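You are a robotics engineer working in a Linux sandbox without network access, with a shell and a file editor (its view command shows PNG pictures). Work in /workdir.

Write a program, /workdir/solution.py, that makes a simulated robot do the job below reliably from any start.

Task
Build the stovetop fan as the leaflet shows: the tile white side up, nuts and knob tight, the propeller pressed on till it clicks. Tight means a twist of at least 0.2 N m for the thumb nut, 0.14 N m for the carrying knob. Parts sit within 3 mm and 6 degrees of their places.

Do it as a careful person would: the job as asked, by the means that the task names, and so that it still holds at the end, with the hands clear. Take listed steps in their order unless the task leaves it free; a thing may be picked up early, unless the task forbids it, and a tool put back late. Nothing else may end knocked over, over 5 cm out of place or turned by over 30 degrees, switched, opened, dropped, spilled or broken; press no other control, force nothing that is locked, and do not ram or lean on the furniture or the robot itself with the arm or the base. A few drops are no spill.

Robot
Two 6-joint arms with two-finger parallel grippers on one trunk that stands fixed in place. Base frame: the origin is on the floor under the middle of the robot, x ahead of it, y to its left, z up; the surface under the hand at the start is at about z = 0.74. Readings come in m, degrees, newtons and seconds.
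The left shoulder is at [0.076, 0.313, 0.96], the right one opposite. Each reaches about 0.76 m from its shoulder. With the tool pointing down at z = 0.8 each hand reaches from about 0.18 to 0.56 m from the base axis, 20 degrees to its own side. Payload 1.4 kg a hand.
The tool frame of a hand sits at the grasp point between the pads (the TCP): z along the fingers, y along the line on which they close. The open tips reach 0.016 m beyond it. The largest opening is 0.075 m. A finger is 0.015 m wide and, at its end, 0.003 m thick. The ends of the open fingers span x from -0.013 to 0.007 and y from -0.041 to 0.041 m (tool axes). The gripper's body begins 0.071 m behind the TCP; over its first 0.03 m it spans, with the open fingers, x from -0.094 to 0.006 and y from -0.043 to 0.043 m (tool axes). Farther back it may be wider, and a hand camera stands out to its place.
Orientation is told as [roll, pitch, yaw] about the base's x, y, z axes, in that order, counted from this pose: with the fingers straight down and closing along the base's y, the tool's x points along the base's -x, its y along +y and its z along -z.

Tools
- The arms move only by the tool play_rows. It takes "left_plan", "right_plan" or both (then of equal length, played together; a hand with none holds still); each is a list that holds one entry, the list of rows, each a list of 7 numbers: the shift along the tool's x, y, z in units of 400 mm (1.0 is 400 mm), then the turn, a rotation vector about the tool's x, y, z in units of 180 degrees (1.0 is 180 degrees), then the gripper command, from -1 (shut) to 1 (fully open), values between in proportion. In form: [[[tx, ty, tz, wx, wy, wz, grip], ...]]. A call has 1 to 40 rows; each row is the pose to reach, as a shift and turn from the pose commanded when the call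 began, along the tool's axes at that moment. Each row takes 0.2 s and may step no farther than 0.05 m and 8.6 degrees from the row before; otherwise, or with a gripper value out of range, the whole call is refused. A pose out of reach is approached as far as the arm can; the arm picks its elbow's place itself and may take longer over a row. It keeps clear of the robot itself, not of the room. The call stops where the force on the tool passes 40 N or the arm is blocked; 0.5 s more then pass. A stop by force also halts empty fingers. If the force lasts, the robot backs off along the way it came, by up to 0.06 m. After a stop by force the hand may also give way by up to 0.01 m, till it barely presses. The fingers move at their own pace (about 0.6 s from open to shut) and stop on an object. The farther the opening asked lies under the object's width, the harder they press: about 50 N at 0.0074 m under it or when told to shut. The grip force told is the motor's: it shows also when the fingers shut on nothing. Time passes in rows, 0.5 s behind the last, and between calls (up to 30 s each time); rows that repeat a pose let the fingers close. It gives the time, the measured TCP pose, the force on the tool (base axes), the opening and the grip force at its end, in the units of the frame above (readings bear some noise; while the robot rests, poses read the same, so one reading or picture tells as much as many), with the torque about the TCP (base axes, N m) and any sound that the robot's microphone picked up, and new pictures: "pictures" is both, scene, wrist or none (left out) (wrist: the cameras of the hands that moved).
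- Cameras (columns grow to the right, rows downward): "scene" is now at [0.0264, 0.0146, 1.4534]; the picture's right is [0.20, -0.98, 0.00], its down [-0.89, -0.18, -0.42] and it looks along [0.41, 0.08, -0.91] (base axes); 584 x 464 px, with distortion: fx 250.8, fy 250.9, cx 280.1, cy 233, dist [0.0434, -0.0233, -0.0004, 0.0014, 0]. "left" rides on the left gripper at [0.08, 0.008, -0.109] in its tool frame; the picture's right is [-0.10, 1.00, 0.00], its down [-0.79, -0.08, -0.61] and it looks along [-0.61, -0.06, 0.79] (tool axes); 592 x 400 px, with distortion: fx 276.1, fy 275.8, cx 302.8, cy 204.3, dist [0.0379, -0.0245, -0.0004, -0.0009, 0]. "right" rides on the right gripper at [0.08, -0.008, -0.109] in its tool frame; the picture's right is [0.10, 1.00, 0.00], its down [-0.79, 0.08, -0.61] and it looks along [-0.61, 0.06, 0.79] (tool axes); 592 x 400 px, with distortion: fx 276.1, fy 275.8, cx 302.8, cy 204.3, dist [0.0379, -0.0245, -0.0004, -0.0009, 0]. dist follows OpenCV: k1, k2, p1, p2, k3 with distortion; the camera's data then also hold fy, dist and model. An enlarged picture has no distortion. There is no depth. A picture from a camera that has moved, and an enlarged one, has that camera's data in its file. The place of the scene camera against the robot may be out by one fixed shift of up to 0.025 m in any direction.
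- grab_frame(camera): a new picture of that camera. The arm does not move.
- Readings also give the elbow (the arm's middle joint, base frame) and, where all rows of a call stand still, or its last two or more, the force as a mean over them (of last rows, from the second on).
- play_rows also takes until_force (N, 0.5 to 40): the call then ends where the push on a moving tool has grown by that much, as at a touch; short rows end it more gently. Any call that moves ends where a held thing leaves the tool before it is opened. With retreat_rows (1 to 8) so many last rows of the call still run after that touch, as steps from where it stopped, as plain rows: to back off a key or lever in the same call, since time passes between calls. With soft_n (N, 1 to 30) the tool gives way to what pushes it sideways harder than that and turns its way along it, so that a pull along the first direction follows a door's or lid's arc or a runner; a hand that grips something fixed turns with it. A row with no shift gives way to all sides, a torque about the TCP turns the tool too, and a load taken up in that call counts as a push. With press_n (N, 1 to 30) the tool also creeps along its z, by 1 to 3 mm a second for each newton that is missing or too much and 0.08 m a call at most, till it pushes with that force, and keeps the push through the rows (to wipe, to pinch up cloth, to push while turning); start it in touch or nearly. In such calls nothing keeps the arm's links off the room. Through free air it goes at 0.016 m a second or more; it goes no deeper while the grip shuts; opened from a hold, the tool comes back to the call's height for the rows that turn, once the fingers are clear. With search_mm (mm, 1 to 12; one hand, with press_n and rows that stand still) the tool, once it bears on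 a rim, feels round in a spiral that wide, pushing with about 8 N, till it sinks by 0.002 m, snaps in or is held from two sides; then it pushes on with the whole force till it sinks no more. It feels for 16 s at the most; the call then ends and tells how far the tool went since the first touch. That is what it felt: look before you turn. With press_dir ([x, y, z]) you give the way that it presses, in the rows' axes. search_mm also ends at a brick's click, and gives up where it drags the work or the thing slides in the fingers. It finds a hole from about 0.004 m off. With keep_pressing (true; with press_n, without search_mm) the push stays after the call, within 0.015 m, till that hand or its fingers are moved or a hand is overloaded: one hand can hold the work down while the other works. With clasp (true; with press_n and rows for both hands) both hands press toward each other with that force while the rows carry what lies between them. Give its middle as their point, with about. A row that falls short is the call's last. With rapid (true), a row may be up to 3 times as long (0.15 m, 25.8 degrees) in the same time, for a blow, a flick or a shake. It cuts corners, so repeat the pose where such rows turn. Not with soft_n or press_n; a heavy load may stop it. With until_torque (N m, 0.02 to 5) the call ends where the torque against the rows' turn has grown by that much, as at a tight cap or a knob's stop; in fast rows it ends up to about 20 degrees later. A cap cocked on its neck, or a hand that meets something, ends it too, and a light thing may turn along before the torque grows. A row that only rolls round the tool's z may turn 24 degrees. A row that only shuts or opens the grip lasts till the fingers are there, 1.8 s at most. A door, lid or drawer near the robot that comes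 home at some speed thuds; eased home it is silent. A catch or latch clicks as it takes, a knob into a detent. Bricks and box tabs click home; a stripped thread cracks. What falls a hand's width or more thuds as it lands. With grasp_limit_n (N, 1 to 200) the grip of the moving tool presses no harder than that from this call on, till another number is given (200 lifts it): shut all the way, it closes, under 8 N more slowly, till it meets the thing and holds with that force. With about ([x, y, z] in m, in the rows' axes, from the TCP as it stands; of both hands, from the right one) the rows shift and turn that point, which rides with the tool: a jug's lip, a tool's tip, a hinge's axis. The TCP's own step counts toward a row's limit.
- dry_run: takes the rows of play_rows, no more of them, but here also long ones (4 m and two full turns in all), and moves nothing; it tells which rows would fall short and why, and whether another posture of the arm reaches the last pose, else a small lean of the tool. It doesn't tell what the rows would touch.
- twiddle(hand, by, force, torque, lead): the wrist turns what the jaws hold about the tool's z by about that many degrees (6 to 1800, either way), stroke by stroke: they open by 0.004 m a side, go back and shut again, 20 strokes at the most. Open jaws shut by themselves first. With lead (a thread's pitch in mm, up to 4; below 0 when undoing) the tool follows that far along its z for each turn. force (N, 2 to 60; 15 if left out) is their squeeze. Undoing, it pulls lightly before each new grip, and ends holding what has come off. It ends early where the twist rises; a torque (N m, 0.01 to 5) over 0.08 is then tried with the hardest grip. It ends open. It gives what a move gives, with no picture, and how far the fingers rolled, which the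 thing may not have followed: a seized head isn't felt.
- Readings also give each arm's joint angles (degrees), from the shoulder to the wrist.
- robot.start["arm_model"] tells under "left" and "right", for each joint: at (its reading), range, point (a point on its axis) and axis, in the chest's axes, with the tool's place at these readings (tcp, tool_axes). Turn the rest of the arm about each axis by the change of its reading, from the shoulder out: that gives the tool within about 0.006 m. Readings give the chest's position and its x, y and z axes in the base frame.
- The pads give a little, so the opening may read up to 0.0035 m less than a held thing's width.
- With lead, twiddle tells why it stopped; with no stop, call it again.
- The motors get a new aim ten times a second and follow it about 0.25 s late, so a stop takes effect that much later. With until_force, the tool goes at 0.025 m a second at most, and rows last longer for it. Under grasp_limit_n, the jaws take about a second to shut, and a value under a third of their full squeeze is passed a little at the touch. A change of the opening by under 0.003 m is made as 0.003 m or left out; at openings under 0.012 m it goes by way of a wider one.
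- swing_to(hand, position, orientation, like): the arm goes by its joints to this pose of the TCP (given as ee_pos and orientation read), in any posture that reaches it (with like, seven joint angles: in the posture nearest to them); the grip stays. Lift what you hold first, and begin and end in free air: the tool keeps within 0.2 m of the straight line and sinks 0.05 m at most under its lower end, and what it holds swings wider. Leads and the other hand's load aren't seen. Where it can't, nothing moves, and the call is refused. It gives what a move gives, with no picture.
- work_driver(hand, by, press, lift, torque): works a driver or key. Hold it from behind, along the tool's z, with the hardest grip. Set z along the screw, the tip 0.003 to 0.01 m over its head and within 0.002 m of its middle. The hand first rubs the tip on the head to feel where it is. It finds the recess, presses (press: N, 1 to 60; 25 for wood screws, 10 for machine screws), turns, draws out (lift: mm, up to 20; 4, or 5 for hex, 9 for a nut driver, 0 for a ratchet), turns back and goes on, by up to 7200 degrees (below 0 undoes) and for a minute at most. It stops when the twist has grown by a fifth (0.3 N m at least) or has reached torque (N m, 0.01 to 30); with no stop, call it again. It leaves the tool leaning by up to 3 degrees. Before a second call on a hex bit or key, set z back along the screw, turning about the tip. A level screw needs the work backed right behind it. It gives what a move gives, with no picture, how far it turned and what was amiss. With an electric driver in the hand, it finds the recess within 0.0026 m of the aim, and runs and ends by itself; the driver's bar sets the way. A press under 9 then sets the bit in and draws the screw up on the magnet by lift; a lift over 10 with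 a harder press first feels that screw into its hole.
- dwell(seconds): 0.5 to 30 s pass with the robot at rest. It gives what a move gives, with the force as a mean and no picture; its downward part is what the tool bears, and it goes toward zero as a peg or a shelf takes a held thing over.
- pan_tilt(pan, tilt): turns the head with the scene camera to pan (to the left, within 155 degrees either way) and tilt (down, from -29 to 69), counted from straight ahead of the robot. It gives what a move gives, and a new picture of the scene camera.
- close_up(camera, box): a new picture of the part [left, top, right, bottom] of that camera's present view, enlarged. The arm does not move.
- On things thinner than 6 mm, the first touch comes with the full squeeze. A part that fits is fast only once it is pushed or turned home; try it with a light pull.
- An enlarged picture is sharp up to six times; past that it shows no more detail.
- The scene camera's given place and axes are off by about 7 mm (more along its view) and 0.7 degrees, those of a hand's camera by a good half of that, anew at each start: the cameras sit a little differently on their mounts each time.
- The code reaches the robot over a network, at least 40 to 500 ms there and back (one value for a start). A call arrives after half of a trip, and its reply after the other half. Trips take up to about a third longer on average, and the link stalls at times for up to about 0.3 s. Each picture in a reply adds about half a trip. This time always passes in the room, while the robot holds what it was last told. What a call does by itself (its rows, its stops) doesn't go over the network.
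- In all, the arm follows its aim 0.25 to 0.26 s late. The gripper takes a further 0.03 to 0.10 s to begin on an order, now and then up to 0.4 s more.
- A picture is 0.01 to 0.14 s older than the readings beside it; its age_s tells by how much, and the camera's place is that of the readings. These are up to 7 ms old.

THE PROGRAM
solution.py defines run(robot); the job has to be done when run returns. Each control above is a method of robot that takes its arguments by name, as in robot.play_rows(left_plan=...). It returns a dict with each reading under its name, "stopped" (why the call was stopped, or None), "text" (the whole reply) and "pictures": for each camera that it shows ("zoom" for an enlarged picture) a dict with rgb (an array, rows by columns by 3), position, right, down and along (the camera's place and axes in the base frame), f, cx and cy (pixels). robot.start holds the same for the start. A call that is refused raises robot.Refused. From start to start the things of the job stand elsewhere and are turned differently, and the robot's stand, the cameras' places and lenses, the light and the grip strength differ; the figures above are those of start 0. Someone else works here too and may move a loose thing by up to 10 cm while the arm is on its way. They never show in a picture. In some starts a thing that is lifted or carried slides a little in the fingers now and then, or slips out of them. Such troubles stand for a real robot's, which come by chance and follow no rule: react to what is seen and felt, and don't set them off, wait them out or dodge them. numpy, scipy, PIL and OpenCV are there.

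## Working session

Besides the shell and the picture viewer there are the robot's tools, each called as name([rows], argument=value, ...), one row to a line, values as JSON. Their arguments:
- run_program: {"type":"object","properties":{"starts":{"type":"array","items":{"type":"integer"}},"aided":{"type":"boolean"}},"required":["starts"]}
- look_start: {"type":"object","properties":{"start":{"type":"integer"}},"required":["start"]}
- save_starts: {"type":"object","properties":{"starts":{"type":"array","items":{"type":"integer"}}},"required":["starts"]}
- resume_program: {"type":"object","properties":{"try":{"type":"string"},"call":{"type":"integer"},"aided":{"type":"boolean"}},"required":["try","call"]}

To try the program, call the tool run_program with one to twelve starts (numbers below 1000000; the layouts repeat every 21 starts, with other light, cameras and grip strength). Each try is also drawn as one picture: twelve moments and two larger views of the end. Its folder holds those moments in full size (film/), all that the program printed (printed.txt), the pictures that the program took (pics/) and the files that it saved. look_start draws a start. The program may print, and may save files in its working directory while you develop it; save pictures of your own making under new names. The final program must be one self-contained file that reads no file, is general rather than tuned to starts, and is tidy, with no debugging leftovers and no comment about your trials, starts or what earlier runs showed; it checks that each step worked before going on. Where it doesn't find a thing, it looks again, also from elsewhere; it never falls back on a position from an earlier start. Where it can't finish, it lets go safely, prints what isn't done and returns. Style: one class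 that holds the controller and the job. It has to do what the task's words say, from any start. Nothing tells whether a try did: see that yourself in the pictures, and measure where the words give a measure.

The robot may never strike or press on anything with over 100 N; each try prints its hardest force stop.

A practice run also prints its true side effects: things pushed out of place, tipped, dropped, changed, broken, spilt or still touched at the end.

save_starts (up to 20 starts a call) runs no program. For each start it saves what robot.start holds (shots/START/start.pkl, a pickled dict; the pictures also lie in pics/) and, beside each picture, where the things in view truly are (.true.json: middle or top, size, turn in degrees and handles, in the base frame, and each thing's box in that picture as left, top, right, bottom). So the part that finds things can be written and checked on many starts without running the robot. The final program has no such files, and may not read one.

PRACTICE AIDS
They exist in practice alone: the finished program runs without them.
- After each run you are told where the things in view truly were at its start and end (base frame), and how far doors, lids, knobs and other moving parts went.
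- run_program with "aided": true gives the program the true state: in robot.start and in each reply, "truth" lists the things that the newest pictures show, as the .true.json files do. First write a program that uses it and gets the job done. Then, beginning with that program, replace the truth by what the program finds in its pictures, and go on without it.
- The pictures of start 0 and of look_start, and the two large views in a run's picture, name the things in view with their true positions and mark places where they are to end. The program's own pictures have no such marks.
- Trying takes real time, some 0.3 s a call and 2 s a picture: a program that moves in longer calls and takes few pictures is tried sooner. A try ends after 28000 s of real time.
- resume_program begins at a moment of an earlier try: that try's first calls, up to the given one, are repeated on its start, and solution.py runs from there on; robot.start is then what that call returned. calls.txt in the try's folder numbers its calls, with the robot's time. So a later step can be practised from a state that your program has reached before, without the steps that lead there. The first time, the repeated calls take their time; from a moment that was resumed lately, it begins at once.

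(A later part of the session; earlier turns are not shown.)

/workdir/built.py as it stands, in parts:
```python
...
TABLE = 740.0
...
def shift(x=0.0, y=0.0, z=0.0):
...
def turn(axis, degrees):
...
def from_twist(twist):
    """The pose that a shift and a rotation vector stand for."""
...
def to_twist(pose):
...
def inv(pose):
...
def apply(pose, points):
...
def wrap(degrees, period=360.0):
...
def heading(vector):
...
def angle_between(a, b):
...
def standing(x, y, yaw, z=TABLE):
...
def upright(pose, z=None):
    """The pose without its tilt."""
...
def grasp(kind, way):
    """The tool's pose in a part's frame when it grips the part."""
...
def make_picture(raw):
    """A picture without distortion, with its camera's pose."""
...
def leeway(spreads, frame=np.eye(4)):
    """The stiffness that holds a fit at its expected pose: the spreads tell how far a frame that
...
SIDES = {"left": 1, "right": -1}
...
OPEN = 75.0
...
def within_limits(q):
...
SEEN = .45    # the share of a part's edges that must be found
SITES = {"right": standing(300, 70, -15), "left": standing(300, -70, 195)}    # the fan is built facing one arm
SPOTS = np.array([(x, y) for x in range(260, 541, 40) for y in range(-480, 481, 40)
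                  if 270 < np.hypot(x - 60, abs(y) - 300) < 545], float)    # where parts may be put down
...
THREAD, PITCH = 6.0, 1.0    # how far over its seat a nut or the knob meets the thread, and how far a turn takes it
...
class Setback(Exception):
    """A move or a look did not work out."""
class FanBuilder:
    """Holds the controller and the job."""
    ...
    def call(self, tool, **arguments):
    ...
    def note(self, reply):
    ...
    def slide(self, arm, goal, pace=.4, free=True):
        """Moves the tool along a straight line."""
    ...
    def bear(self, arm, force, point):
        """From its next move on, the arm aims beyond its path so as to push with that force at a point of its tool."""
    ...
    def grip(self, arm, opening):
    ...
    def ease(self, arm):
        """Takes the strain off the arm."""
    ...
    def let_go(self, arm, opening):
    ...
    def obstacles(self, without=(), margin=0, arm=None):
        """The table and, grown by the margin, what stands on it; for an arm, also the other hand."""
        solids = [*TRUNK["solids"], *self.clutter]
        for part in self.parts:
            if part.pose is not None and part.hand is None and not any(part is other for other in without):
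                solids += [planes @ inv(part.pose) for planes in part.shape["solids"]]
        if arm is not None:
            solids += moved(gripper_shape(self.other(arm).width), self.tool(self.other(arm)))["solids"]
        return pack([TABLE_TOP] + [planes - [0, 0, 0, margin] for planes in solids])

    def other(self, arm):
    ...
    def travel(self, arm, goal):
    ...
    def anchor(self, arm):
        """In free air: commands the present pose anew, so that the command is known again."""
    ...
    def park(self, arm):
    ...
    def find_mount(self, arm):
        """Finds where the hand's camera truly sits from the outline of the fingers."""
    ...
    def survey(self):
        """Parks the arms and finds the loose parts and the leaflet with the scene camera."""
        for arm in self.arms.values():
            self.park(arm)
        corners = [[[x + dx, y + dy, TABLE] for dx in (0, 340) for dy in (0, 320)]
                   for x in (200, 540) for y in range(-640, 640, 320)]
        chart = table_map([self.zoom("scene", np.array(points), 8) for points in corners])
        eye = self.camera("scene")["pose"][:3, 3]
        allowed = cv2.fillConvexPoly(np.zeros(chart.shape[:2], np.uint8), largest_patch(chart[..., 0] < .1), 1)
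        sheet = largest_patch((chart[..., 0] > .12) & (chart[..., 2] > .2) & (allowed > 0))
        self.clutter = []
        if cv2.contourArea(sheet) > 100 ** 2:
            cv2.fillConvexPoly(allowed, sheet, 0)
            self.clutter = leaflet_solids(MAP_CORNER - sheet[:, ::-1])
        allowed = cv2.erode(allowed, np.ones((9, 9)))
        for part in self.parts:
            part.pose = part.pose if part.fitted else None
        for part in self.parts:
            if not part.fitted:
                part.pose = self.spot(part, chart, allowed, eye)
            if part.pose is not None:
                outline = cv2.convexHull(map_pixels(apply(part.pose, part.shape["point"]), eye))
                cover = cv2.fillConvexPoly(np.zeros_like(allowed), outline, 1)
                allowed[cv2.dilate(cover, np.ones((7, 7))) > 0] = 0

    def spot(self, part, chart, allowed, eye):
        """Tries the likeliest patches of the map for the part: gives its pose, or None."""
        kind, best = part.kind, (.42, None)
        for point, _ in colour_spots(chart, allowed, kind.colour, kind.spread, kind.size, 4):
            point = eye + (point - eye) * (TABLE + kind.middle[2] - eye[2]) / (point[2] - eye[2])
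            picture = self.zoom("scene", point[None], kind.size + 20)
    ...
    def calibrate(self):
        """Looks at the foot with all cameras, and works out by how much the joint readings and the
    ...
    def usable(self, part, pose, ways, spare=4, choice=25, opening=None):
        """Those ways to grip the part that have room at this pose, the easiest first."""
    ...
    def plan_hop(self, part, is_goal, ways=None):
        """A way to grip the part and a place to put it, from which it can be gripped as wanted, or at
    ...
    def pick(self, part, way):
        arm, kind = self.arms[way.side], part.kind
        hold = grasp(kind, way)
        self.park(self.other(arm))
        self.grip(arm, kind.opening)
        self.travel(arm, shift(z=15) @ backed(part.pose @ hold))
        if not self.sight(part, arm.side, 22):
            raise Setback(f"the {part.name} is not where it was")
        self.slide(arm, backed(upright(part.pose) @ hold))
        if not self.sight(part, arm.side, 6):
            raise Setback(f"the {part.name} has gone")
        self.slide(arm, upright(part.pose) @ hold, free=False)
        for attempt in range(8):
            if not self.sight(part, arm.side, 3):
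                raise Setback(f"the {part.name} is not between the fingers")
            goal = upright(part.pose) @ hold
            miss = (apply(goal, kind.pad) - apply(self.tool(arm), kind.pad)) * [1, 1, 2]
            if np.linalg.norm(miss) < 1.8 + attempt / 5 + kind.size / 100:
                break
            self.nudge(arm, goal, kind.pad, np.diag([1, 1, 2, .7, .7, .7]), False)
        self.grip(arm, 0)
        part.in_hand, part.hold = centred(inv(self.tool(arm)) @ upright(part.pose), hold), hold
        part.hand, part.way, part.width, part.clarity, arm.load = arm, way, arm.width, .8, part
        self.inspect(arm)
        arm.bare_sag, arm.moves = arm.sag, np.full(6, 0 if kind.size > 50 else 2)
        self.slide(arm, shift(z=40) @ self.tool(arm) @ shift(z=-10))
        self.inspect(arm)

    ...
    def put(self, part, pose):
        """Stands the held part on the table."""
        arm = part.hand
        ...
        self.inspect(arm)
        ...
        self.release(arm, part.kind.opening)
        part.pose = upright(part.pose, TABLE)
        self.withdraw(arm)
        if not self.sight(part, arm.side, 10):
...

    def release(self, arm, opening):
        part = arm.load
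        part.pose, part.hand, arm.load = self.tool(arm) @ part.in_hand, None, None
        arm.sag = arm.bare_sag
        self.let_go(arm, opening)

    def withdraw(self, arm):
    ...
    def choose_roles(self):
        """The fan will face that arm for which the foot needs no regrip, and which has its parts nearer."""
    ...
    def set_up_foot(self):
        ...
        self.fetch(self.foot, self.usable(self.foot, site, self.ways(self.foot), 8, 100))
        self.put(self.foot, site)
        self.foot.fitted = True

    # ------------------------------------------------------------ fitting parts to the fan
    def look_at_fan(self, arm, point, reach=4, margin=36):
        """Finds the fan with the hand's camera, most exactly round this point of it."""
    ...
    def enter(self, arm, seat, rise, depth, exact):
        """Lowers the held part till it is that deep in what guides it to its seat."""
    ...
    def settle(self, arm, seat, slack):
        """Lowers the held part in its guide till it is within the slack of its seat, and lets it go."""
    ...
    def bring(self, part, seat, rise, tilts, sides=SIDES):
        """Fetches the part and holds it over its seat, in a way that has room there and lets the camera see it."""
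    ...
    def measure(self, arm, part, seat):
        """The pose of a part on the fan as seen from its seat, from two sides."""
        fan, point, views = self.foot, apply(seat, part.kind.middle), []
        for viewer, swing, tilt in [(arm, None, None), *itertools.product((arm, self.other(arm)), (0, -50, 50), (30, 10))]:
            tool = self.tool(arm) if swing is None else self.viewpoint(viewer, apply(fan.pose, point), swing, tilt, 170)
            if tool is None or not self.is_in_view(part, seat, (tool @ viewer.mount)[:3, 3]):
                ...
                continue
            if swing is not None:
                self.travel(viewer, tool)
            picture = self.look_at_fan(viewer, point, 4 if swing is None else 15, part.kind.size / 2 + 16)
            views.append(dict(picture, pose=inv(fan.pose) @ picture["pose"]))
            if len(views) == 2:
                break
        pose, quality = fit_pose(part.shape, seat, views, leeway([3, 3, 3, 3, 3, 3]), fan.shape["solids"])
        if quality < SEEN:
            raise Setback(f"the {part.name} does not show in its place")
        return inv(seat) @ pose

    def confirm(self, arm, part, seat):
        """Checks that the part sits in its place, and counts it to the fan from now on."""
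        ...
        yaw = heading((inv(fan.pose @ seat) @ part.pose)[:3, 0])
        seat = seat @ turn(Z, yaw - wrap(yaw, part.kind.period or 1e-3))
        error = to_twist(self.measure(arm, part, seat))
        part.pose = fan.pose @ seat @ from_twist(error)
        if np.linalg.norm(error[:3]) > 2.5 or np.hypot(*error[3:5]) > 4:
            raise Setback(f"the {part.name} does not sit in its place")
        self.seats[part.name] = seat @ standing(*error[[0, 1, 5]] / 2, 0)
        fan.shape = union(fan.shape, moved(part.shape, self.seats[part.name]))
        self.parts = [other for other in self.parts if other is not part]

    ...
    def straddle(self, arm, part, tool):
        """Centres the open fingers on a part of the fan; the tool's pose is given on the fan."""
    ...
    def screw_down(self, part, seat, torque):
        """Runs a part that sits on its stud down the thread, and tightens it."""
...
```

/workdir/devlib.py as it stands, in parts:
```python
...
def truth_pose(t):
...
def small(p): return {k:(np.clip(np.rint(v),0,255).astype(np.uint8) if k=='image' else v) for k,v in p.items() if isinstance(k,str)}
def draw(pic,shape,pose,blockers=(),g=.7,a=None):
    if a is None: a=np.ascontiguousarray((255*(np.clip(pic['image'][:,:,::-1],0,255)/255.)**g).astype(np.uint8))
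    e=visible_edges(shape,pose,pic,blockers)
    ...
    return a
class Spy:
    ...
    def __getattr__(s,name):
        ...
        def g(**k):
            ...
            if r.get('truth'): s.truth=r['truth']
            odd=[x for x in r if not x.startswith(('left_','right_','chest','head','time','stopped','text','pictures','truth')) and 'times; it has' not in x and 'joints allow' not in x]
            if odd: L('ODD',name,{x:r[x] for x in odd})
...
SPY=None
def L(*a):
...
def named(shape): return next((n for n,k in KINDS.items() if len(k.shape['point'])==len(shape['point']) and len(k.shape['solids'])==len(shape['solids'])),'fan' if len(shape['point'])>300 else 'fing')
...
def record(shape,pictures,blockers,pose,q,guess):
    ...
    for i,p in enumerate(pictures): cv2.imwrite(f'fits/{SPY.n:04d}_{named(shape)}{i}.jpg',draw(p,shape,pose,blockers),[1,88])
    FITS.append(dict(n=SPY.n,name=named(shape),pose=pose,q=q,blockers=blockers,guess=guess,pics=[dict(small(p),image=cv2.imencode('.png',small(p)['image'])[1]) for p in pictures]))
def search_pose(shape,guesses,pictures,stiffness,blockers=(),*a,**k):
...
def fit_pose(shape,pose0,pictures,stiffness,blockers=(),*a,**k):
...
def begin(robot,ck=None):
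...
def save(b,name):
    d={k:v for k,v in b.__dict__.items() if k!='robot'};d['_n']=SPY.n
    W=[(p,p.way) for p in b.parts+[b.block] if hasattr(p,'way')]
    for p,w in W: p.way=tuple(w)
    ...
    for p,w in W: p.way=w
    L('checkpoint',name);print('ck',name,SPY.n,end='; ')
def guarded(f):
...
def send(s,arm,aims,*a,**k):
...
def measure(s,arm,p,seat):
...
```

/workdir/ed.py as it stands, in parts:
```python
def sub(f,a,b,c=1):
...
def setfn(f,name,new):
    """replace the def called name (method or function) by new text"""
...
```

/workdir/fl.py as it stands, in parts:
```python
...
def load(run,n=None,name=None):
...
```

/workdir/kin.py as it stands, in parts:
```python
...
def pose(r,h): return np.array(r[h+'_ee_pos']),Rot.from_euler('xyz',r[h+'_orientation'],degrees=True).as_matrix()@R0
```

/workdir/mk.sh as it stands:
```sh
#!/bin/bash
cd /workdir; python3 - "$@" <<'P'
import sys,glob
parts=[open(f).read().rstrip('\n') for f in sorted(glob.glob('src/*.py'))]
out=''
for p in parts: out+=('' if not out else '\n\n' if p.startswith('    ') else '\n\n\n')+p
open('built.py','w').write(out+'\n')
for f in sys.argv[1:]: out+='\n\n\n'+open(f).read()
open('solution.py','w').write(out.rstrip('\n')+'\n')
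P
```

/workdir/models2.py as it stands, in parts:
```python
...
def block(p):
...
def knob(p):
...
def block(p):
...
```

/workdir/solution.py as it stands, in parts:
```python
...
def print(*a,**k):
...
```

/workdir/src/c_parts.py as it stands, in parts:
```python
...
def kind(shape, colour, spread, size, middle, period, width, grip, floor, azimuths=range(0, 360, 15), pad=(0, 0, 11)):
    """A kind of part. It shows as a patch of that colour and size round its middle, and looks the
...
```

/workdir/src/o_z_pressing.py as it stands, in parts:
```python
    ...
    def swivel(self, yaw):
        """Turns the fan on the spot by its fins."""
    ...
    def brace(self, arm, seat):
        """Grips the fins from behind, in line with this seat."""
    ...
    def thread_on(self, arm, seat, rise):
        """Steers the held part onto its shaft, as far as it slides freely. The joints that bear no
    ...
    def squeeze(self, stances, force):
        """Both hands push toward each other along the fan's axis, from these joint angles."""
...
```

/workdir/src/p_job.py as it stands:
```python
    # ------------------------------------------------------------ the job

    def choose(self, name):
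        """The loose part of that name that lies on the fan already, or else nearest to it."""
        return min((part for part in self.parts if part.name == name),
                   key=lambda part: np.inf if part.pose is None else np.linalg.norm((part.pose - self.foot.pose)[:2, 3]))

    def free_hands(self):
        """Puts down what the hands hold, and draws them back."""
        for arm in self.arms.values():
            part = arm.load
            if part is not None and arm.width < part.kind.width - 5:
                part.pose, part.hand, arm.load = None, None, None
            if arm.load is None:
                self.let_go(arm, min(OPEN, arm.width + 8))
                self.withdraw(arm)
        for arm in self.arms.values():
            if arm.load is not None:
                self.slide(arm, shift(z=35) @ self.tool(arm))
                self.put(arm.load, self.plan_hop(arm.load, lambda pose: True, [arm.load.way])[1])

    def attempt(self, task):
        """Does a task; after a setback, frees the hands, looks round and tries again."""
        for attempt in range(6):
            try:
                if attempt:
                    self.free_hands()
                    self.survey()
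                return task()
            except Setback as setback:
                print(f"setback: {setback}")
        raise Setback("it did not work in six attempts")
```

```bash
cd /workdir; cat > dev_b.py <<'E'
def tru(b,tag=''):
    b.call('grab_frame',camera='scene')
    foot=next(t for t in SPY.truth if t['name'].endswith('foot'));F=truth_pose(foot)
    L('   TRUE',tag,foot['centre'],foot['yaw'],foot['tilt'],[(np.round(apply(inv(F),np.array(t['centre'])*1000)).tolist(),round(wrap(t['yaw']-foot['yaw']),1)) for t in SPY.truth if 'nut' in t['name'] or 'block' in t['name']])
@guarded
def run(robot):
    b=begin(robot,'046_start1/knob.pkl');b.note(robot.start);fan=b.foot;block=b.block;seat=b.seats['block']
    for a in b.arms.values(): b.anchor(a)
    ways = b.usable(block, fan.pose @ seat, [way for way in b.ways(block, [0]) if way.azimuth % 180], 6, 100);way=ways[0]
    arm, tool = b.arms[way.side], seat @ grasp(block.kind, way)
    b.grip(arm, OPEN);b.travel(arm, fan.pose @ shift(z=50) @ tool);b.look_at_fan(arm, seat[:3, 3], 15)
    b.slide(arm, fan.pose @ tool, free=False);b.straddle(arm, block, tool);tru(b);b.grip(arm, 0);tru(b,'grip')
    q=arm.q;save(b,'grip')
    for F in ((0,0,-5),(0,0,-10),(0,0,-20),(0,0,0),(0,0,10),(0,0,0),(0,0,-10),(6,0,-10),(12,0,-10),(-6,0,-10),(-12,0,-10),(0,6,-10),(0,12,-10),(0,-6,-10),(0,-12,-10),(0,0,-25),(15,0,-25),(-15,0,-25),(0,15,-25),(0,-15,-25),(0,0,0)):
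        b.bear(arm,fan.pose[:3,:3]@np.array(F,float),[0,0,7])
        aim=within_limits(q-arm.sag+arm.strain)
        b.send(arm,[*np.linspace(arm.aim,aim,7)[1:],aim,aim])
        tru(b,f'{F} {np.round(arm.force@fan.pose[:3,:3])} {np.round(arm.torque@fan.pose[:3,:3],1)}')
    save(b,'end')
E
./mk.sh devlib.py dev_b.py; tail -2 runs/062_start1/calls.txt
```

```text
1288 2361.6 s play_rows
1289 2361.9 s grab_frame
```

resume_program(try="062_start1", call=1289, aided=true)

```text
start 1: the program ran to its end; ended at 2454 s after 65 calls; force stops 0; side effects: fan sink is still touched; picture: runs/066_start1/film.png
truly, at the start (base frame, m): fan foot middle [0.314, -0.025, 0.791], turned -60.0 degrees; round thermometer middle [0.57, -0.135, 0.747], turned -151.0 degrees; thermo tile middle [0.479, 0.093, 0.745], turned -38.0 degrees; finned block middle [0.587, 0.217, 0.79], turned -105.0 degrees; fan motor middle [0.453, -0.207, 0.755], turned -101.0 degrees; insulating spacer middle [0.545, 0.029, 0.745], turned 3.0 degrees; insulating spacer middle [0.477, 0.157, 0.745], turned 69.0 degrees; thumb nut middle [0.508, -0.279, 0.747], turned -176.0 degrees; thumb nut middle [0.381, -0.318, 0.747], turned 40.0 degrees; carrying knob middle [0.672, -0.027, 0.754], turned -23.0 degrees; propeller middle [0.539, -0.455, 0.755], turned 47.0 degrees
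truly, at the end (base frame, m): fan foot middle [0.299, 0.058, 0.792], turned -20.0 degrees; round thermometer middle [0.284, 0.021, 0.756], turned -118.0 degrees; thermo tile middle [0.305, 0.075, 0.819], turned -20.0 degrees; finned block middle [0.303, 0.071, 0.874], turned -20.0 degrees; fan motor middle [0.453, -0.207, 0.755], turned -101.0 degrees; thumb nut middle [0.361, 0.054, 0.838], turned 101.0 degrees; thumb nut middle [0.249, 0.096, 0.838], turned 139.0 degrees; propeller middle [0.539, -0.455, 0.755], turned 47.0 degrees
ck grip 1251; ck end 1293;
```

```bash
cd /workdir; ./lg 066 240 | grep -v ODD | tail -50
```

```text
[1249 2392s]    TRUE  [0.296, 0.057, 0.791] -22.0 0 [([-1.0, -4.0, 134.0], 0.0), ([59.0, 0.0, 98.0], 121.0), ([-60.0, -1.0, 98.0], 160.0)]
[1251 2394s]    TRUE grip [0.296, 0.057, 0.791] -21.0 0 [([0.0, -5.0, 134.0], 0.0), ([61.0, -1.0, 98.0], 121.0), ([-60.0, 0.0, 98.0], 159.0)]
[1251 2394s] checkpoint grip
[1253 2397s]    TRUE (0, 0, -5) [-2.  1.  2.] [-0.  -0.1 -0.1] [0.296, 0.057, 0.791] -21.0 0 [([0.0, -5.0, 134.0], 0.0), ([61.0, -1.0, 98.0], 121.0), ([-60.0, 0.0, 98.0], 159.0)]
[1255 2400s]    TRUE (0, 0, -10) [0. 0. 8.] [-0.1 -0.1 -0. ] [0.296, 0.057, 0.791] -21.0 0 [([0.0, -5.0, 134.0], 0.0), ([61.0, -1.0, 98.0], 121.0), ([-60.0, 0.0, 98.0], 159.0)]
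[1257 2403s]    TRUE (0, 0, -20) [-3.  3. 15.] [-0.1 -0.2 -0.1] [0.296, 0.057, 0.791] -21.0 0 [([0.0, -5.0, 134.0], 0.0), ([61.0, -1.0, 98.0], 121.0), ([-60.0, 0.0, 98.0], 159.0)]
[1259 2406s]    TRUE (0, 0, 0) [-0. -0. -1.] [ 0.1 -0.3 -0. ] [0.296, 0.057, 0.792] -21.0 0 [([0.0, -5.0, 134.0], 0.0), ([61.0, -1.0, 98.0], 121.0), ([-60.0, 0.0, 98.0], 159.0)]
[1261 2409s]    TRUE (0, 0, 10) [ 1. -1. -7.] [ 0.1 -0.   0. ] [0.296, 0.057, 0.792] -21.0 0 [([0.0, -5.0, 134.0], 0.0), ([61.0, -1.0, 98.0], 121.0), ([-60.0, 0.0, 98.0], 159.0)]
[1263 2412s]    TRUE (0, 0, 0) [-2.  1. -1.] [ 0.  -0.3 -0. ] [0.296, 0.057, 0.792] -21.0 0 [([0.0, -5.0, 134.0], 0.0), ([61.0, -1.0, 98.0], 121.0), ([-60.0, 0.0, 98.0], 159.0)]
[1265 2414s]    TRUE (0, 0, -10) [-2.  1.  6.] [-0.  -0.3 -0.1] [0.296, 0.057, 0.791] -21.0 0 [([0.0, -5.0, 134.0], 0.0), ([61.0, -1.0, 98.0], 121.0), ([-60.0, 0.0, 98.0], 159.0)]
[1267 2417s]    TRUE (6, 0, -10) [-6.  1.  6.] [ 0.   0.1 -0. ] [0.296, 0.057, 0.791] -21.0 0 [([0.0, -5.0, 134.0], 0.0), ([61.0, -1.0, 98.0], 121.0), ([-60.0, 0.0, 98.0], 159.0)]
[1269 2420s]    TRUE (12, 0, -10) [-9.  2.  6.] [-0.1  1.  -0.1] [0.3, 0.055, 0.791] -22.0 0 [([-1.0, -5.0, 134.0], 0.0), ([60.0, -1.0, 98.0], 121.0), ([-60.0, -1.0, 98.0], 160.0)]
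[1271 2423s]    TRUE (-6, 0, -10) [ 2. -0.  6.] [-0.  -0.8 -0.2] [0.3, 0.054, 0.791] -22.0 0 [([-1.0, -4.0, 134.0], 0.0), ([60.0, 0.0, 98.0], 121.0), ([-60.0, 0.0, 98.0], 160.0)]
[1273 2426s]    TRUE (-12, 0, -10) [ 7. -1.  6.] [ 0.1 -1.4 -0.2] [0.299, 0.055, 0.791] -22.0 0 [([-0.0, -5.0, 134.0], 0.0), ([60.0, 0.0, 98.0], 122.0), ([-60.0, -1.0, 98.0], 160.0)]
[1275 2429s]    TRUE (0, 6, -10) [ 0. -4.  5.] [-0.2  0.1 -0.1] [0.299, 0.055, 0.791] -22.0 0 [([-0.0, -5.0, 134.0], 0.0), ([60.0, 0.0, 98.0], 122.0), ([-60.0, -1.0, 98.0], 160.0)]
[1277 2431s]    TRUE (0, 12, -10) [ 0. -4.  5.] [-0.7 -0.2 -0.1] [0.305, 0.07, 0.791] -20.0 0 [([0.0, -5.0, 134.0], 0.0), ([60.0, 0.0, 98.0], 121.0), ([-60.0, -1.0, 98.0], 160.0)]
[1279 2434s]    TRUE (0, -6, -10) [2. 7. 6.] [ 0.3  0.5 -0.1] [0.304, 0.068, 0.791] -20.0 0 [([-0.0, -4.0, 134.0], 0.0), ([60.0, 0.0, 98.0], 121.0), ([-60.0, 0.0, 98.0], 159.0)]
[1281 2437s]    TRUE (0, -12, -10) [-2.  9.  8.] [ 0.7 -0.2 -0. ] [0.299, 0.059, 0.791] -21.0 0 [([-1.0, -5.0, 134.0], 0.0), ([59.0, -0.0, 98.0], 121.0), ([-61.0, -0.0, 98.0], 160.0)]
[1283 2440s]    TRUE (0, 0, -25) [-1. -1. 20.] [-0.  -0.2 -0.1] [0.299, 0.058, 0.791] -21.0 0 [([-1.0, -4.0, 134.0], 0.0), ([59.0, -0.0, 98.0], 121.0), ([-61.0, -0.0, 98.0], 160.0)]
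[1285 2443s]    TRUE (15, 0, -25) [-13.   1.  21.] [0.2 0.6 0. ] [0.299, 0.058, 0.791] -21.0 0 [([-1.0, -4.0, 134.0], 0.0), ([60.0, 0.0, 98.0], 121.0), ([-61.0, -0.0, 98.0], 160.0)]
[1287 2446s]    TRUE (-15, 0, -25) [ 6.  1. 19.] [-0.1 -1.5 -0.3] [0.299, 0.058, 0.791] -21.0 0 [([-1.0, -4.0, 134.0], 0.0), ([60.0, 0.0, 98.0], 121.0), ([-61.0, -0.0, 98.0], 160.0)]
[1289 2448s]    TRUE (0, 15, -25) [ -0. -12.  20.] [-0.6 -0.1 -0.1] [0.299, 0.058, 0.791] -21.0 0 [([-1.0, -4.0, 134.0], 0.0), ([60.0, 1.0, 98.0], 122.0), ([-61.0, -0.0, 98.0], 160.0)]
[1291 2451s]    TRUE (0, -15, -25) [-3. 11. 19.] [ 0.7 -0.3 -0.1] [0.299, 0.058, 0.791] -20.0 0 [([-1.0, -5.0, 134.0], 0.0), ([61.0, -1.0, 98.0], 121.0), ([-60.0, 0.0, 98.0], 159.0)]
[1293 2454s]    TRUE (0, 0, 0) [ 0. -0.  1.] [-0.3 -0.4 -0.1] [0.299, 0.058, 0.792] -20.0 0 [([-1.0, -5.0, 134.0], 0.0), ([60.0, -1.0, 98.0], 121.0), ([-60.0, 0.0, 98.0], 159.0)]
[1293 2454s] checkpoint end
```

```bash
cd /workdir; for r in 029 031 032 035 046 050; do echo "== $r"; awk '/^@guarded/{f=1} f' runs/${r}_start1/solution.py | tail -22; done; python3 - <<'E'
import json,glob
for s in range(21):
    d=json.load(open(glob.glob(f'shots/{s}/pics/*scene.true.json')[0]))
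    d=d if isinstance(d,list) else d.get('things',d)
    print(s,[(t['name'].split()[-1][:4],t.get('tilt')) for t in d if t.get('tilt')],len(d),[ (round(t['centre'][0]*1000),round(t['centre'][1]*1000),t['yaw']) for t in d if 'foot' in t['name']])
E
cat off.py site_eval.py
```

```text
== 029
@guarded
def run(robot):
    b=begin(robot,'012_start1/cal.pkl');b.note(robot.start)
    b.choose_roles();L('front',b.front.side);b.set_up_foot();save(b,'site')
    b.insert(part(b,'thermometer'),shift(0,-57.9,7.3),4.1,(35,40),.6);save(b,'thermo')
    b.lay_tile(part(b,'tile'),shift(0,0,73.5),2);save(b,'tile')
    b.insert(part(b,'spacer'),shift(60,0,73.5),29,(0,10,20),.35)
    b.insert(part(b,'spacer'),shift(-60,0,73.5),29,(0,10,20),.35);save(b,'spacers')
    b.insert(part(b,'block'),shift(0,0,83.7),19,(0,10),.35);save(b,'block')
== 031
@guarded
def run(robot):
    b=begin(robot,'029_start1/site.pkl');b.note(robot.start)
    b.lean_in(part(b,'thermometer'),shift(0,-58,8),5,(35,40),-Y);save(b,'thermo')
    b.lean_in(part(b,'tile'),shift(0,0,74),2.3,(0,10,20));save(b,'tile')
    b.insert(part(b,'spacer'),shift(60,0,74),29,(0,10,20),.35)
    b.insert(part(b,'spacer'),shift(-60,0,74),29,(0,10,20),.35);save(b,'spacers')
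    b.insert(part(b,'block'),shift(0,0,84),19,(0,10),.35);save(b,'block')
== 032
@guarded
def run(robot):
    b=begin(robot,'031_start1/tile.pkl');b.note(robot.start);b.foot.fitted=True
    b.attempt(lambda:b.insert(b.choose('spacer'),shift(60,0,74),29,(0,10,20),.35))
    b.attempt(lambda:b.insert(b.choose('spacer'),shift(-60,0,74),29,(0,10,20),.35));save(b,'spacers')
    b.attempt(lambda:b.insert(b.choose('block'),shift(0,0,84),19,(0,10),.35));save(b,'block')
== 035
@guarded
def run(robot):
    b=begin(robot,'032_start1/spacers.pkl');b.note(robot.start)
    b.insert(b.choose('block'),shift(0,0,84),19,(0,10),.35);save(b,'block')
== 046
@guarded
def run(robot):
    b=begin(robot,'044_start1/tight.pkl');b.note(robot.start)
    r=b.rear;f=b.front
    n=b.choose('nut');seat=shift(-60,0,90.6)
    b.slide(f,shift(z=22)@b.tool(f))
    b.confirm(f,n,seat)
    save(b,'nut1')
    n=b.choose('nut');seat=shift(60,0,90.6)
    a=b.insert(n,seat@shift(z=THREAD),6.4,(0,10),slack=2.5)
    save(b,'nut2on')
    a=b.screw_down(n,seat,.43)
    save(b,'nut2tight')
    b.confirm(a,n,seat)
    save(b,'nut2')
    n=b.choose('knob');seat=shift(0,0,175.5)
    a=b.insert(n,seat@shift(z=THREAD),3.2,(0,10),slack=2.5)
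    save(b,'knobon')
    a=b.screw_down(n,seat,.34)
    save(b,'knobtight')
    b.confirm(a,n,seat)
    save(b,'knob')
== 050
@guarded
def run(robot):
    b=begin(robot,'047_start1/motorover.pkl');b.note(robot.start)
    r=b.rear;f=b.front
    m=f.load;seat=shift(0,-26.4,123.6)
    b.bring=lambda *a:f
    b.slot_in(m,seat,28.2,(35,40,45));del b.bring
    save(b,'motorin')
    b.confirm(f,m,seat)
    save(b,'motor')
0 [('moto', 90)] 11 [(605, 20, -178.0)]
1 [('moto', 90)] 11 [(314, -25, -60.0)]
2 [('moto', 90)] 11 [(356, -14, 142.0)]
3 [('moto', 90)] 11 [(617, -9, 105.0)]
4 [('moto', 90)] 11 [(456, 1, -179.0)]
5 [('moto', 90)] 11 [(544, -114, -98.0)]
6 [('moto', 90)] 11 [(365, -3, 159.0)]
7 [('moto', 90)] 11 [(452, 104, 143.0)]
8 [('moto', 90)] 11 [(461, 35, -168.0)]
9 [('moto', 90)] 11 [(523, -111, 174.0)]
10 [('moto', 90)] 11 [(446, 40, 3.0)]
11 [('moto', 90)] 11 [(507, 12, -89.0)]
12 [('moto', 90)] 11 [(562, 116, 84.0)]
13 [('moto', 90)] 11 [(372, -67, 86.0)]
14 [('moto', 90)] 11 [(503, 31, 105.0)]
15 [('moto', 90)] 11 [(621, -46, -55.0)]
16 [('moto', 90)] 11 [(412, 128, -35.0)]
17 [('moto', 90)] 11 [(609, -140, -100.0)]
18 [('moto', 90)] 11 [(627, -33, 7.0)]
19 [('moto', 90)] 11 [(580, 16, 8.0)]
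20 [('moto', 90)] 11 [(566, 7, -158.0)]
import pickle
exec(open('built.py').read())
np.set_printoptions(precision=1,suppress=True,linewidth=200)
def state(ck):
    b=FanBuilder.__new__(FanBuilder);d=pickle.load(open('/workdir/runs/'+ck,'rb'));d.pop('_n');b.__dict__.update(d)
    for p in b.parts:
        p.kind=KINDS[p.name]
        if p is not b.foot: p.shape=p.kind.shape
    return b
_state=state
def state(ck):
    b=_state(ck)
    if not hasattr(b,'seats'): b.seats={'block':shift(-.8,0,84),'motor':shift(-.4,-25.5,123.6)}
    for a in b.arms.values():
        if not hasattr(a,'strain'): a.strain=np.zeros(6)
    return b
from off import *
import sys
b=state('050_start1/motor.pkl')
for a in b.arms.values(): a.offsets=np.zeros(6)
b.clutter=[]
mk=lambda n:SimpleNamespace(name=n,kind=KINDS[n],shape=KINDS[n].shape,pose=None,hand=None,fitted=False)
fan=b.foot;b.parts=[fan]
S=dict(thermometer=shift(0,-58,8),tile=shift(0,0,74),s1=shift(60,0,74),s2=shift(-60,0,74),block=shift(0,0,84),n1=shift(60,0,90.6),n2=shift(-60,0,90.6),knob=shift(0,0,175.5),motor=shift(0,-26.4,123.6))
N=dict(s1='spacer',s2='spacer',n1='nut',n2='nut')
T=dict(thermometer=(35,40),tile=(0,10,20),s1=(0,10,20),s2=(0,10,20),block=(0,10),n1=(0,10),n2=(0,10),knob=(0,10),motor=(40,45))
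R=dict(thermometer=5,tile=2,s1=29,s2=29,block=19,n1=12,n2=12,knob=9,motor=28)
TR=pack([TABLE_TOP]+TRUNK['solids'])
def strain(side,q,F,pt):
    lev=jacobian(side,q,pt)[:3].T*180/np.pi/1000
    return lev@(F@forward(side,q)[:3,:3])/STIFFNESS
def ev(site):
    fan.shape=KINDS['foot'].shape;fan.pose=site;o=[]
    e=b.efforts(fan,site,b.ways(fan),8,75);o.append('foot '+' '.join(f"{s[0]}{min([v for w,v in e.items() if w.side==s],default=99):.0f}" for s in SIDES))
    for k,seat in S.items():
        p=mk(N.get(k,k));entry=seat@shift(z=R[k]+4)
        ways=[w for w in b.ways(p,T[k]) if b.is_in_view(p,entry,(fan.pose@entry@grasp(p.kind,w)@b.arms[w.side].mount)[:3,3])]
        e=b.efforts(p,fan.pose@seat,ways,6,p.kind.width+8)
        s=k[:3]+' '+' '.join(f"{s[0]}{min(v for w,v in e.items() if w.side==s):.0f}" for s in SIDES if any(w.side==s for w in e))
        if p.name in('nut','knob'):
            sw={side:b.sweep(a,p,seat@shift(z=2.5)) for side,a in b.arms.items()};side=max(sw,key=lambda s:len(sw[s]))
            cc=[]
            for t in sw[side]:
                q=inverse(side,fan.pose@t);cc.append(clearance(arm_balls(side,q+strain(side,q,-12*Z,p.kind.pad),gripper_balls(30)),pack(TRUNK['solids'])))
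            s+=f" sw {side[0]}{len(sw[side])} c{min(cc,default=0):.0f}"
            fan.pose=fan.pose@turn(Z,-2.3)
        o.append(s);fan.shape=union(fan.shape,moved(p.shape,seat))
    K=KINDS['propeller'];seat=shift(0,-57,138.6)@turn(X,90);front='right' if abs(heading(site[:3,0]))<90 else 'left';rear='left' if front=='right' else 'right'
    def one(side,T,F,pt,op,back):
        q=inverse(side,T);s=strain(side,q,F,pt);qs=[q,inverse(side,back)]
        m=min(map(joint_margin,qs));c=min(clearance(arm_balls(side,x,gripper_balls(op)),TR) for x in qs+[q+s])
        return (np.abs(s[3:]).max()+2*max(0,12-m)+max(0,25-c)+3*max(0,3-joint_margin(q+s)),round(m),round(c),round(np.abs(s[3:]).max()))
    F=fan.pose[:3,1]*25
    f=min((one(front,fan.pose@seat@grasp(K,Way(front,az,t)),F,K.pad,21,fan.pose@seat@shift(z=25)@grasp(K,Way(front,az,t))),az,t) for az in range(45,136,15) for t in (0,-10,-20,-30))
    r=min((one(rear,fan.pose@shift(0,16,138)@pointing(-90,t)@shift(0,0,-8),-F,[0,0,8],75,fan.pose@shift(0,40,138)@pointing(-90,t)@shift(0,0,-8)),t) for t in (40,50,60,70,80))
    o.append(f'P {f[0][1:]}{f[1:]} R {r[0][1:]}{r[1]}')
    return ' | '.join(o)
if __name__=='__main__':
  for s in eval(sys.argv[1]): print(s,ev(standing(*s)),flush=True)
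```

```bash
cd /workdir; python3 - <<'E'
from ed import *
sub('k','SITES = {"right": standing(300, 70, -15), "left": standing(300, -70, 195)}','SITES = {"right": standing(345, 20, -45), "left": standing(345, -20, 231)}')
sub('m','part.hand, part.way, part.width, part.clarity, arm.load = arm, way, arm.width, .8, part','part.hand, part.way, part.width, part.clarity, part.fitted, arm.load = arm, way, arm.width, .8, False, part')
sub('m','''        part.pose, part.hand, arm.load = self.tool(arm) @ part.in_hand, None, None
''','''        part.pose, part.hand, part.fitted, arm.load = self.tool(arm) @ part.in_hand, None, True, None
''')
sub('m','''        part.pose = upright(part.pose, TABLE)
''','''        part.pose, part.fitted = upright(part.pose, TABLE), False
''')
sub('m','''        self.put(self.foot, site)
        self.foot.fitted = True''','''        self.put(self.foot, site)
        self.calibrate()
        self.foot.fitted = True''')
sub('l','''        for part in self.parts:
            part.pose = part.pose if part.fitted else None
        for part in self.parts:
            if not part.fitted:
                part.pose = self.spot(part, chart, allowed, eye)
            if part.pose is not None:
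''','''        before = [part.pose for part in self.parts]
        for part in self.parts:
            part.pose = part.pose if part.fitted else None
        for part in self.parts:
            if not part.fitted:
                part.pose = self.spot(part, chart, allowed, eye)
            if part.pose is not None:
''')
sub('l','''                allowed[cv2.dilate(cover, np.ones((7, 7))) > 0] = 0
''','''                allowed[cv2.dilate(cover, np.ones((7, 7))) > 0] = 0
        for part in self.parts:    # what does not show now may be hidden where it last was
            found = [other.pose[:2, 3] for other in self.parts if other.pose is not None and other.name == part.name]
            for pose, other in zip(before, self.parts):
                if part.pose is None and pose is not None and other.name == part.name:
                    part.pose = pose if all(np.linalg.norm(pose[:2, 3] - spot) > 15 for spot in found) else None
''')
setfn('n','insert','''
    def insert(self, part, seat, rise, tilts, sides=SIDES, slack=1):
        arm = self.bring(part, seat, rise, tilts, sides)
        self.enter(arm, seat, rise, min(rise, 5), .35)
        self.settle(arm, seat, slack)
        if self.viewers:
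            self.park(arm)
            arm = self.viewers.pop()
            self.foot.pose = arm.fan
        return arm
''')
sub('n','''        pose, quality = fit_pose(part.shape, seat, views, leeway([3, 3, 3, 3, 3, 3]), fan.shape["solids"])
        if quality < SEEN:
''','''        known = (views, leeway([3, 3, 3, 3, 3, 3]), fan.shape["solids"])
        pose, quality = fit_pose(part.shape, seat, *known)
        if views and quality < SEEN + .15:
            guesses = [seat @ turn(Z, yaw) for yaw in range(0, part.kind.period % 360 or 1, 6)]
            pose, quality = max((pose, quality), search_pose(part.shape, guesses, *known, 8), key=lambda fit: fit[1])
        if quality < SEEN:
''')
sub('n','''        for viewer, swing, tilt in [(arm, None, None), *itertools.product((arm, self.other(arm)), (0, -50, 50), (30, 10))]:
''','''        stands = itertools.product((arm or self.front, self.other(arm or self.front)), (0, -50, 50), (30, 10))
        for viewer, swing, tilt in [(arm, None, None)] * (arm is not None) + list(stands):
''')
sub('n','"""The pose of a part on the fan as seen from its seat, from two sides."""','"""The pose of a part on the fan as seen from its seat, from two sides; an arm, if given, looks at it already."""')
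sub('n','''            if swing is not None:
                self.travel(viewer, tool)
''','''            if swing is not None:
                if viewer is not arm:
                    self.park(self.other(viewer))
                self.travel(viewer, tool)
''')
s=open('src/o_z_pressing.py').read().rstrip('\n')
s+='''

    def press_on(self, part, seat):
        """One hand holds the fins, and the other presses the part on its shaft, harder and harder till it clicks."""
        fan, front, rear = self.foot, self.front, self.rear
        if abs(wrap(ABEAM[front.side] - heading(fan.pose[:3, 0]))) > 8:
            self.swivel(ABEAM[front.side])
        self.bring(part, seat, 12, (-10, -20), [front.side])
        self.thread_on(front, seat, 11.8)
        fan.pose, self.viewers = rear.fan, []
        self.brace(rear, seat)
        stances = {side: arm.q for side, arm in self.arms.items()}
        for force in range(4, 57, 4):
            reply = self.squeeze(stances, force)
            if reply.get("heard") or reply["stopped"]:
                break
        for share in (.5, 0):
            self.squeeze(stances, force * share)
        if not reply.get("heard"):
            raise Setback(f"the {part.name} does not click")
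        self.release(front, part.kind.opening)
        self.let_go(rear, OPEN)
        for arm in (front, rear):
            self.slide(arm, self.tool(arm) @ shift(z=-40))
        self.park(rear)
        return front
'''
open('src/o_z_pressing.py','w').write(s)
sub('k','SPOTS = np.array','ABEAM = {"right": 5, "left": 178}    # how it is turned between the arms for the propeller\nSPOTS = np.array')
open('src/p_job.py','w').write('''    # ------------------------------------------------------------ the job

    def get_ready(self):
        """Finds out where the cameras and the tools truly are, and where the parts lie."""
        for arm in self.arms.values():
            self.find_mount(arm)
        self.cameras["scene"] = make_picture(self.call("pan_tilt", pan=0, tilt=55)["pictures"]["scene"])
        self.survey()
        if self.foot.pose is None:
            raise Setback("the foot is not to be seen")
        self.calibrate()
        self.survey()
        self.choose_roles()

    def choose(self, name):
        """The loose part of that name that lies on the fan already, or else nearest to it."""
        return min((part for part in self.parts if part.name == name),
                   key=lambda part: np.inf if part.pose is None else np.linalg.norm((part.pose - self.foot.pose)[:2, 3]))

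    def review(self, part, seat, travel):
        """After a setback: looks whether a part that was let go on the fan may stay or must be taken up again."""
        part.fitted = False
        seat = seat @ shift(z=travel / 2)
        pose = self.measure(None, part, seat)
        part.pose = self.foot.pose @ seat @ pose
        part.fitted = is_seated(pose, travel / 2)

    def fit(self, name, seat, place, *details, torque=0):
        """Places a part of that name by the given means, tightens it if it has a thread, and checks it."""
        part, arm, travel = self.choose(name), None, THREAD if torque else 0
        if part.fitted:
            self.review(part, seat, travel)
        if not part.fitted:
            arm = place(part, seat @ shift(z=travel), *details)
        if torque:
            arm = self.screw_down(part, seat, torque)
        self.confirm(arm, part, seat)

    def steps(self):
        """The leaflet's steps, by name."""
        def spacer(x):
            self.fit("spacer", shift(x * SIDES[self.front.side], 0, 74), self.insert, 29, (0, 10, 20))

        def nut(x):
            self.fit("nut", shift(x * SIDES[self.front.side], 0, 90.6), self.insert, 6.4, (0, 10), SIDES, 2.5, torque=.43)

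        return {
            "finding the parts": self.get_ready,
            "the foot": self.set_up_foot,
            "the thermometer": lambda: self.fit("thermometer", shift(0, -58, 8), self.lean_in, 5, (35, 40), -Y),
            "the tile": lambda: self.fit("tile", shift(0, 0, 74), self.lean_in, 2.3, (0, 10, 20)),
            "the first spacer": lambda: spacer(-60),
            "the second spacer": lambda: spacer(60),
            "the finned block": lambda: self.fit("block", shift(0, 0, 84), self.insert, 19, (0, 10), [self.rear.side]),
            "the first thumb nut": lambda: nut(60),
            "the second thumb nut": lambda: nut(-60),
            "the knob": lambda: self.fit("knob", self.seats["block"] @ shift(z=91.5), self.insert, 3.2, (0, 10),
                                         SIDES, 2.5, torque=.34),
            "the motor": lambda: self.fit("motor", self.seats["block"] @ shift(0, -26.4, 39.6), self.slot_in, 28.2, (40, 45)),
            "the propeller": lambda: self.fit("propeller", self.seats["motor"] @ shift(0, -31.5, 15) @ turn(X, 90),
                                              self.press_on),
        }

    def free_hands(self):
        """Puts down what the hands hold, and draws them back."""
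        self.viewers = []
        for arm in self.arms.values():
            part = arm.load
            self.ease(arm)
            if part is not None and arm.width < part.kind.width - 5:
                part.pose, part.hand, arm.load, arm.sag = None, None, None, arm.bare_sag
        for arm in sorted(self.arms.values(), key=lambda arm: arm.load is None):
            if arm.load is None:
                self.grip(arm, min(OPEN, arm.width + 12))
                self.withdraw(arm)
            else:
                self.slide(arm, shift(*35 * (self.tool(arm) @ arm.load.in_hand)[:3, 2]) @ self.tool(arm), free=False)
        for arm in self.arms.values():
            if arm.load is not None:
                self.park(self.other(arm))
                self.put(arm.load, self.plan_hop(arm.load, lambda pose: True, [arm.load.way])[1])

    def attempt(self, task):
        """Does a task; after a setback, frees the hands, looks round and tries again. Tells whether it worked."""
        for attempt in range(6):
            try:
                if attempt:
                    self.free_hands()
                    self.survey()
                task()
                return True
            except (Setback, self.robot.Refused) as setback:
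                print(f"setback: {setback}")
        return False

    def clear_away(self):
        self.free_hands()
        for arm in self.arms.values():
            self.park(arm)

    def build(self):
        left = self.steps()
        for name, step in list(left.items()):
            if not self.attempt(step):
                break
            del left[name]
        self.attempt(self.clear_away)
        print("not done: " + ", ".join(left) if left else "the fan is built")


def run(robot):
    FanBuilder(robot).build()
''')
sub('n','''        error = to_twist(self.measure(arm, part, seat))
        part.pose = fan.pose @ seat @ from_twist(error)
        if np.linalg.norm(error[:3]) > 2.5 or np.hypot(*error[3:5]) > 4:
            raise Setback(f"the {part.name} does not sit in its place")
        self.seats[part.name] = seat @ standing(*error[[0, 1, 5]] / 2, 0)
''','''        error = self.measure(arm, part, seat)
        part.pose = fan.pose @ seat @ error
        if not is_seated(error):
            raise Setback(f"the {part.name} does not sit in its place")
        self.seats[part.name] = seat @ standing(*error[:2, 3] / 2, heading(error[:3, 0]), 0)
''')
sub('n','''        seat = seat @ turn(Z, yaw - wrap(yaw, part.kind.period or 1e-3))
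        error =''','''        seat = seat @ turn(Z, yaw - wrap(yaw, 1e-3 if part.name == "propeller" else part.kind.period or 1e-3))
        error =''')
s=open('src/c_parts.py').read().rstrip('\n')
s+='''


def is_seated(error, travel=0):
    """Whether a part that is this far off its seat sits in it; it may be higher or lower by the travel."""
    x, y, z = error[:3, 3]
    return np.linalg.norm([x, y, max(0, abs(z) - travel)]) < 2.5 and angle_between(error[:3, 2], Z) < 4
'''
open('src/c_parts.py','w').write(s)
E
cat >> devlib.py <<'E'

def tru(b,tag=''):
    if not b.robot.start.get('truth'): return
    b.call('grab_frame',camera='scene')
    foot=next((t for t in SPY.truth if t['name'].endswith('foot')),None)
    if foot is None: return
    F=truth_pose(foot);o=[]
    for t in SPY.truth:
        c=apply(inv(F),np.array(t['centre'])*1000)
        if np.linalg.norm(c[:2])<100 and t is not foot: o.append(f"{t['name'].split()[-1][:5]} {c[0]:.0f},{c[1]:.0f},{c[2]:.0f} y{wrap(t['yaw']-foot['yaw']):.0f} t{t['tilt']}")
    L('TRUE',tag,foot['centre'],foot['yaw'],' | '.join(o))
def whole(b,first=0,last=99):
    import time
    steps=list(b.steps().items())
    for k,(name,step) in enumerate(steps):
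        if not first<=k<=last: continue
        L('STEP',k,name,f'cpu {time.process_time():.0f}')
        ok=b.attempt(step)
        tru(b,name)
        if k==0 and ok: L('front',b.front.side,[a.offsets for a in b.arms.values()],[p.name for p in b.parts if p.pose is None])
        if not ok: print('FAILED',name);L('FAILED',name);break
        save(b,f's{k}')
    else: print('DONE');L('DONE',f'cpu {time.process_time():.0f}')
    if last==99: b.attempt(b.clear_away);tru(b,'end')
E
sed -i "s/L('checkpoint',name);print('ck',name,SPY.n,end='; ')/L('checkpoint',name)/; s/odd=\[x for x in r if not x.startswith(('left_'/odd=[x for x in r if not x.startswith(('taken','left_'/" devlib.py
cat > dev_a.py <<'E'
@guarded
def run(robot):
    whole(begin(robot))
E
./mk.sh devlib.py dev_a.py; python3 -c "import solution"; python3 site_eval.py "[(345,20,-45),(345,-20,231),(345,20,5),(345,-20,178)]"; nproc; free -g | head -2; df -h /workdir | tail -1; du -sh runs/046_start1/*| sort -h | tail -4
```

```text
(345, 20, -45) foot l0 r10 | the r37 | til l0 r2 | s1 l9 r1 | s2 l0 r4 | blo l10 r10 | n1 l23 r6 sw r13 c103 | n2 r12 sw r14 c18 | kno l14 r23 sw l25 c111 | mot l81 r43 | P (18, -17, 15)(135, -30) R (-7, 56, 21)40
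(345, -20, 231) foot l9 r1 | the l36 | til l2 r1 | s1 l6 r1 | s2 l0 r9 | blo l11 r11 | n1 l14 sw l15 c21 | n2 l6 r22 sw l12 c100 | kno l23 r14 sw r25 c115 | mot l41 | P (9, -17, 16)(45, -30) R (1, 58, 22)40
(345, 20, 5) foot l6 r5 | the r40 | til l5 r5 | s1 l5 r11 | s2 l0 r0 | blo l16 r18 | n1 l10 r22 sw l17 c120 | n2 l10 r10 sw l5 c13 | kno l13 r22 sw l25 c111 | mot r50 | P (12, 55, 7)(105, -10) R (10, 52, 5)80
(345, -20, 178) foot l5 r5 | the l39 | til l5 r5 | s1 l1 r1 | s2 l11 r6 | blo l18 r16 | n1 l10 r10 sw r5 c13 | n2 l22 r10 sw r17 c120 | kno l22 r14 sw r25 c112 | mot l52 | P (15, 79, 14)(75, -20) R (16, 52, 7)80
2
               total        used        free      shared  buff/cache   available
Mem:               3           0           3           0           0           3
/dev/vda        252G  5.7G   76G   7% /
12M	runs/046_start1/nut2on.pkl
12M	runs/046_start1/nut2tight.pkl
50M	runs/046_start1/pics
54M	runs/046_start1/fits.pkl
```

```bash
cd /workdir; python3 - <<'E'
from ed import *
sub('n','seat @ standing(*error[:2, 3] / 2, heading(error[:3, 0]), 0)','seat @ standing(*to_twist(error)[[0, 1, 5]] / 2, 0)')
sub('devlib.py',"""    FITS.append(dict(n=SPY.n,name=named(shape),pose=pose,q=q,blockers=blockers,guess=guess,pics=[dict(small(p),image=cv2.imencode('.png',small(p)['image'])[1]) for p in pictures]))""",
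"""    if q<.5 and len(FITS)<150: FITS.append(dict(n=SPY.n,name=named(shape),shape=shape,pose=pose,q=q,blockers=blockers,guess=guess,pics=[dict(small(p),image=cv2.imencode('.jpg',small(p)['image'],[1,97])[1]) for p in pictures]))""")
sub('devlib.py',"""a=np.ascontiguousarray((255*(np.clip(pic['image'][:,:,::-1],0,255)/255.)**g).astype(np.uint8))""","""a=cv2.LUT(cv2.cvtColor(cv2.convertScaleAbs(pic['image']),cv2.COLOR_RGB2BGR),(255*(np.arange(256)/255.)**g).astype(np.uint8))""")
sub('devlib.py',"""    d={k:v for k,v in b.__dict__.items() if k!='robot'};d['_n']=SPY.n
""","""    d={k:v for k,v in b.__dict__.items() if k!='robot'};d['_n']=SPY.n;d['cameras']={n:{k:v for k,v in c.items() if k in('pose','f','centre','size')} for n,c in b.cameras.items()}
""")
E
./mk.sh devlib.py dev_a.py; python3 -c "import solution"; (while true; do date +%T; ps -eo pid,pcpu,rss,etime,cmd --sort=-pcpu | head -6 | cut -c1-120; sleep 240; done) > tmp/top.txt 2>&1 &
echo started
```

```text
started
```

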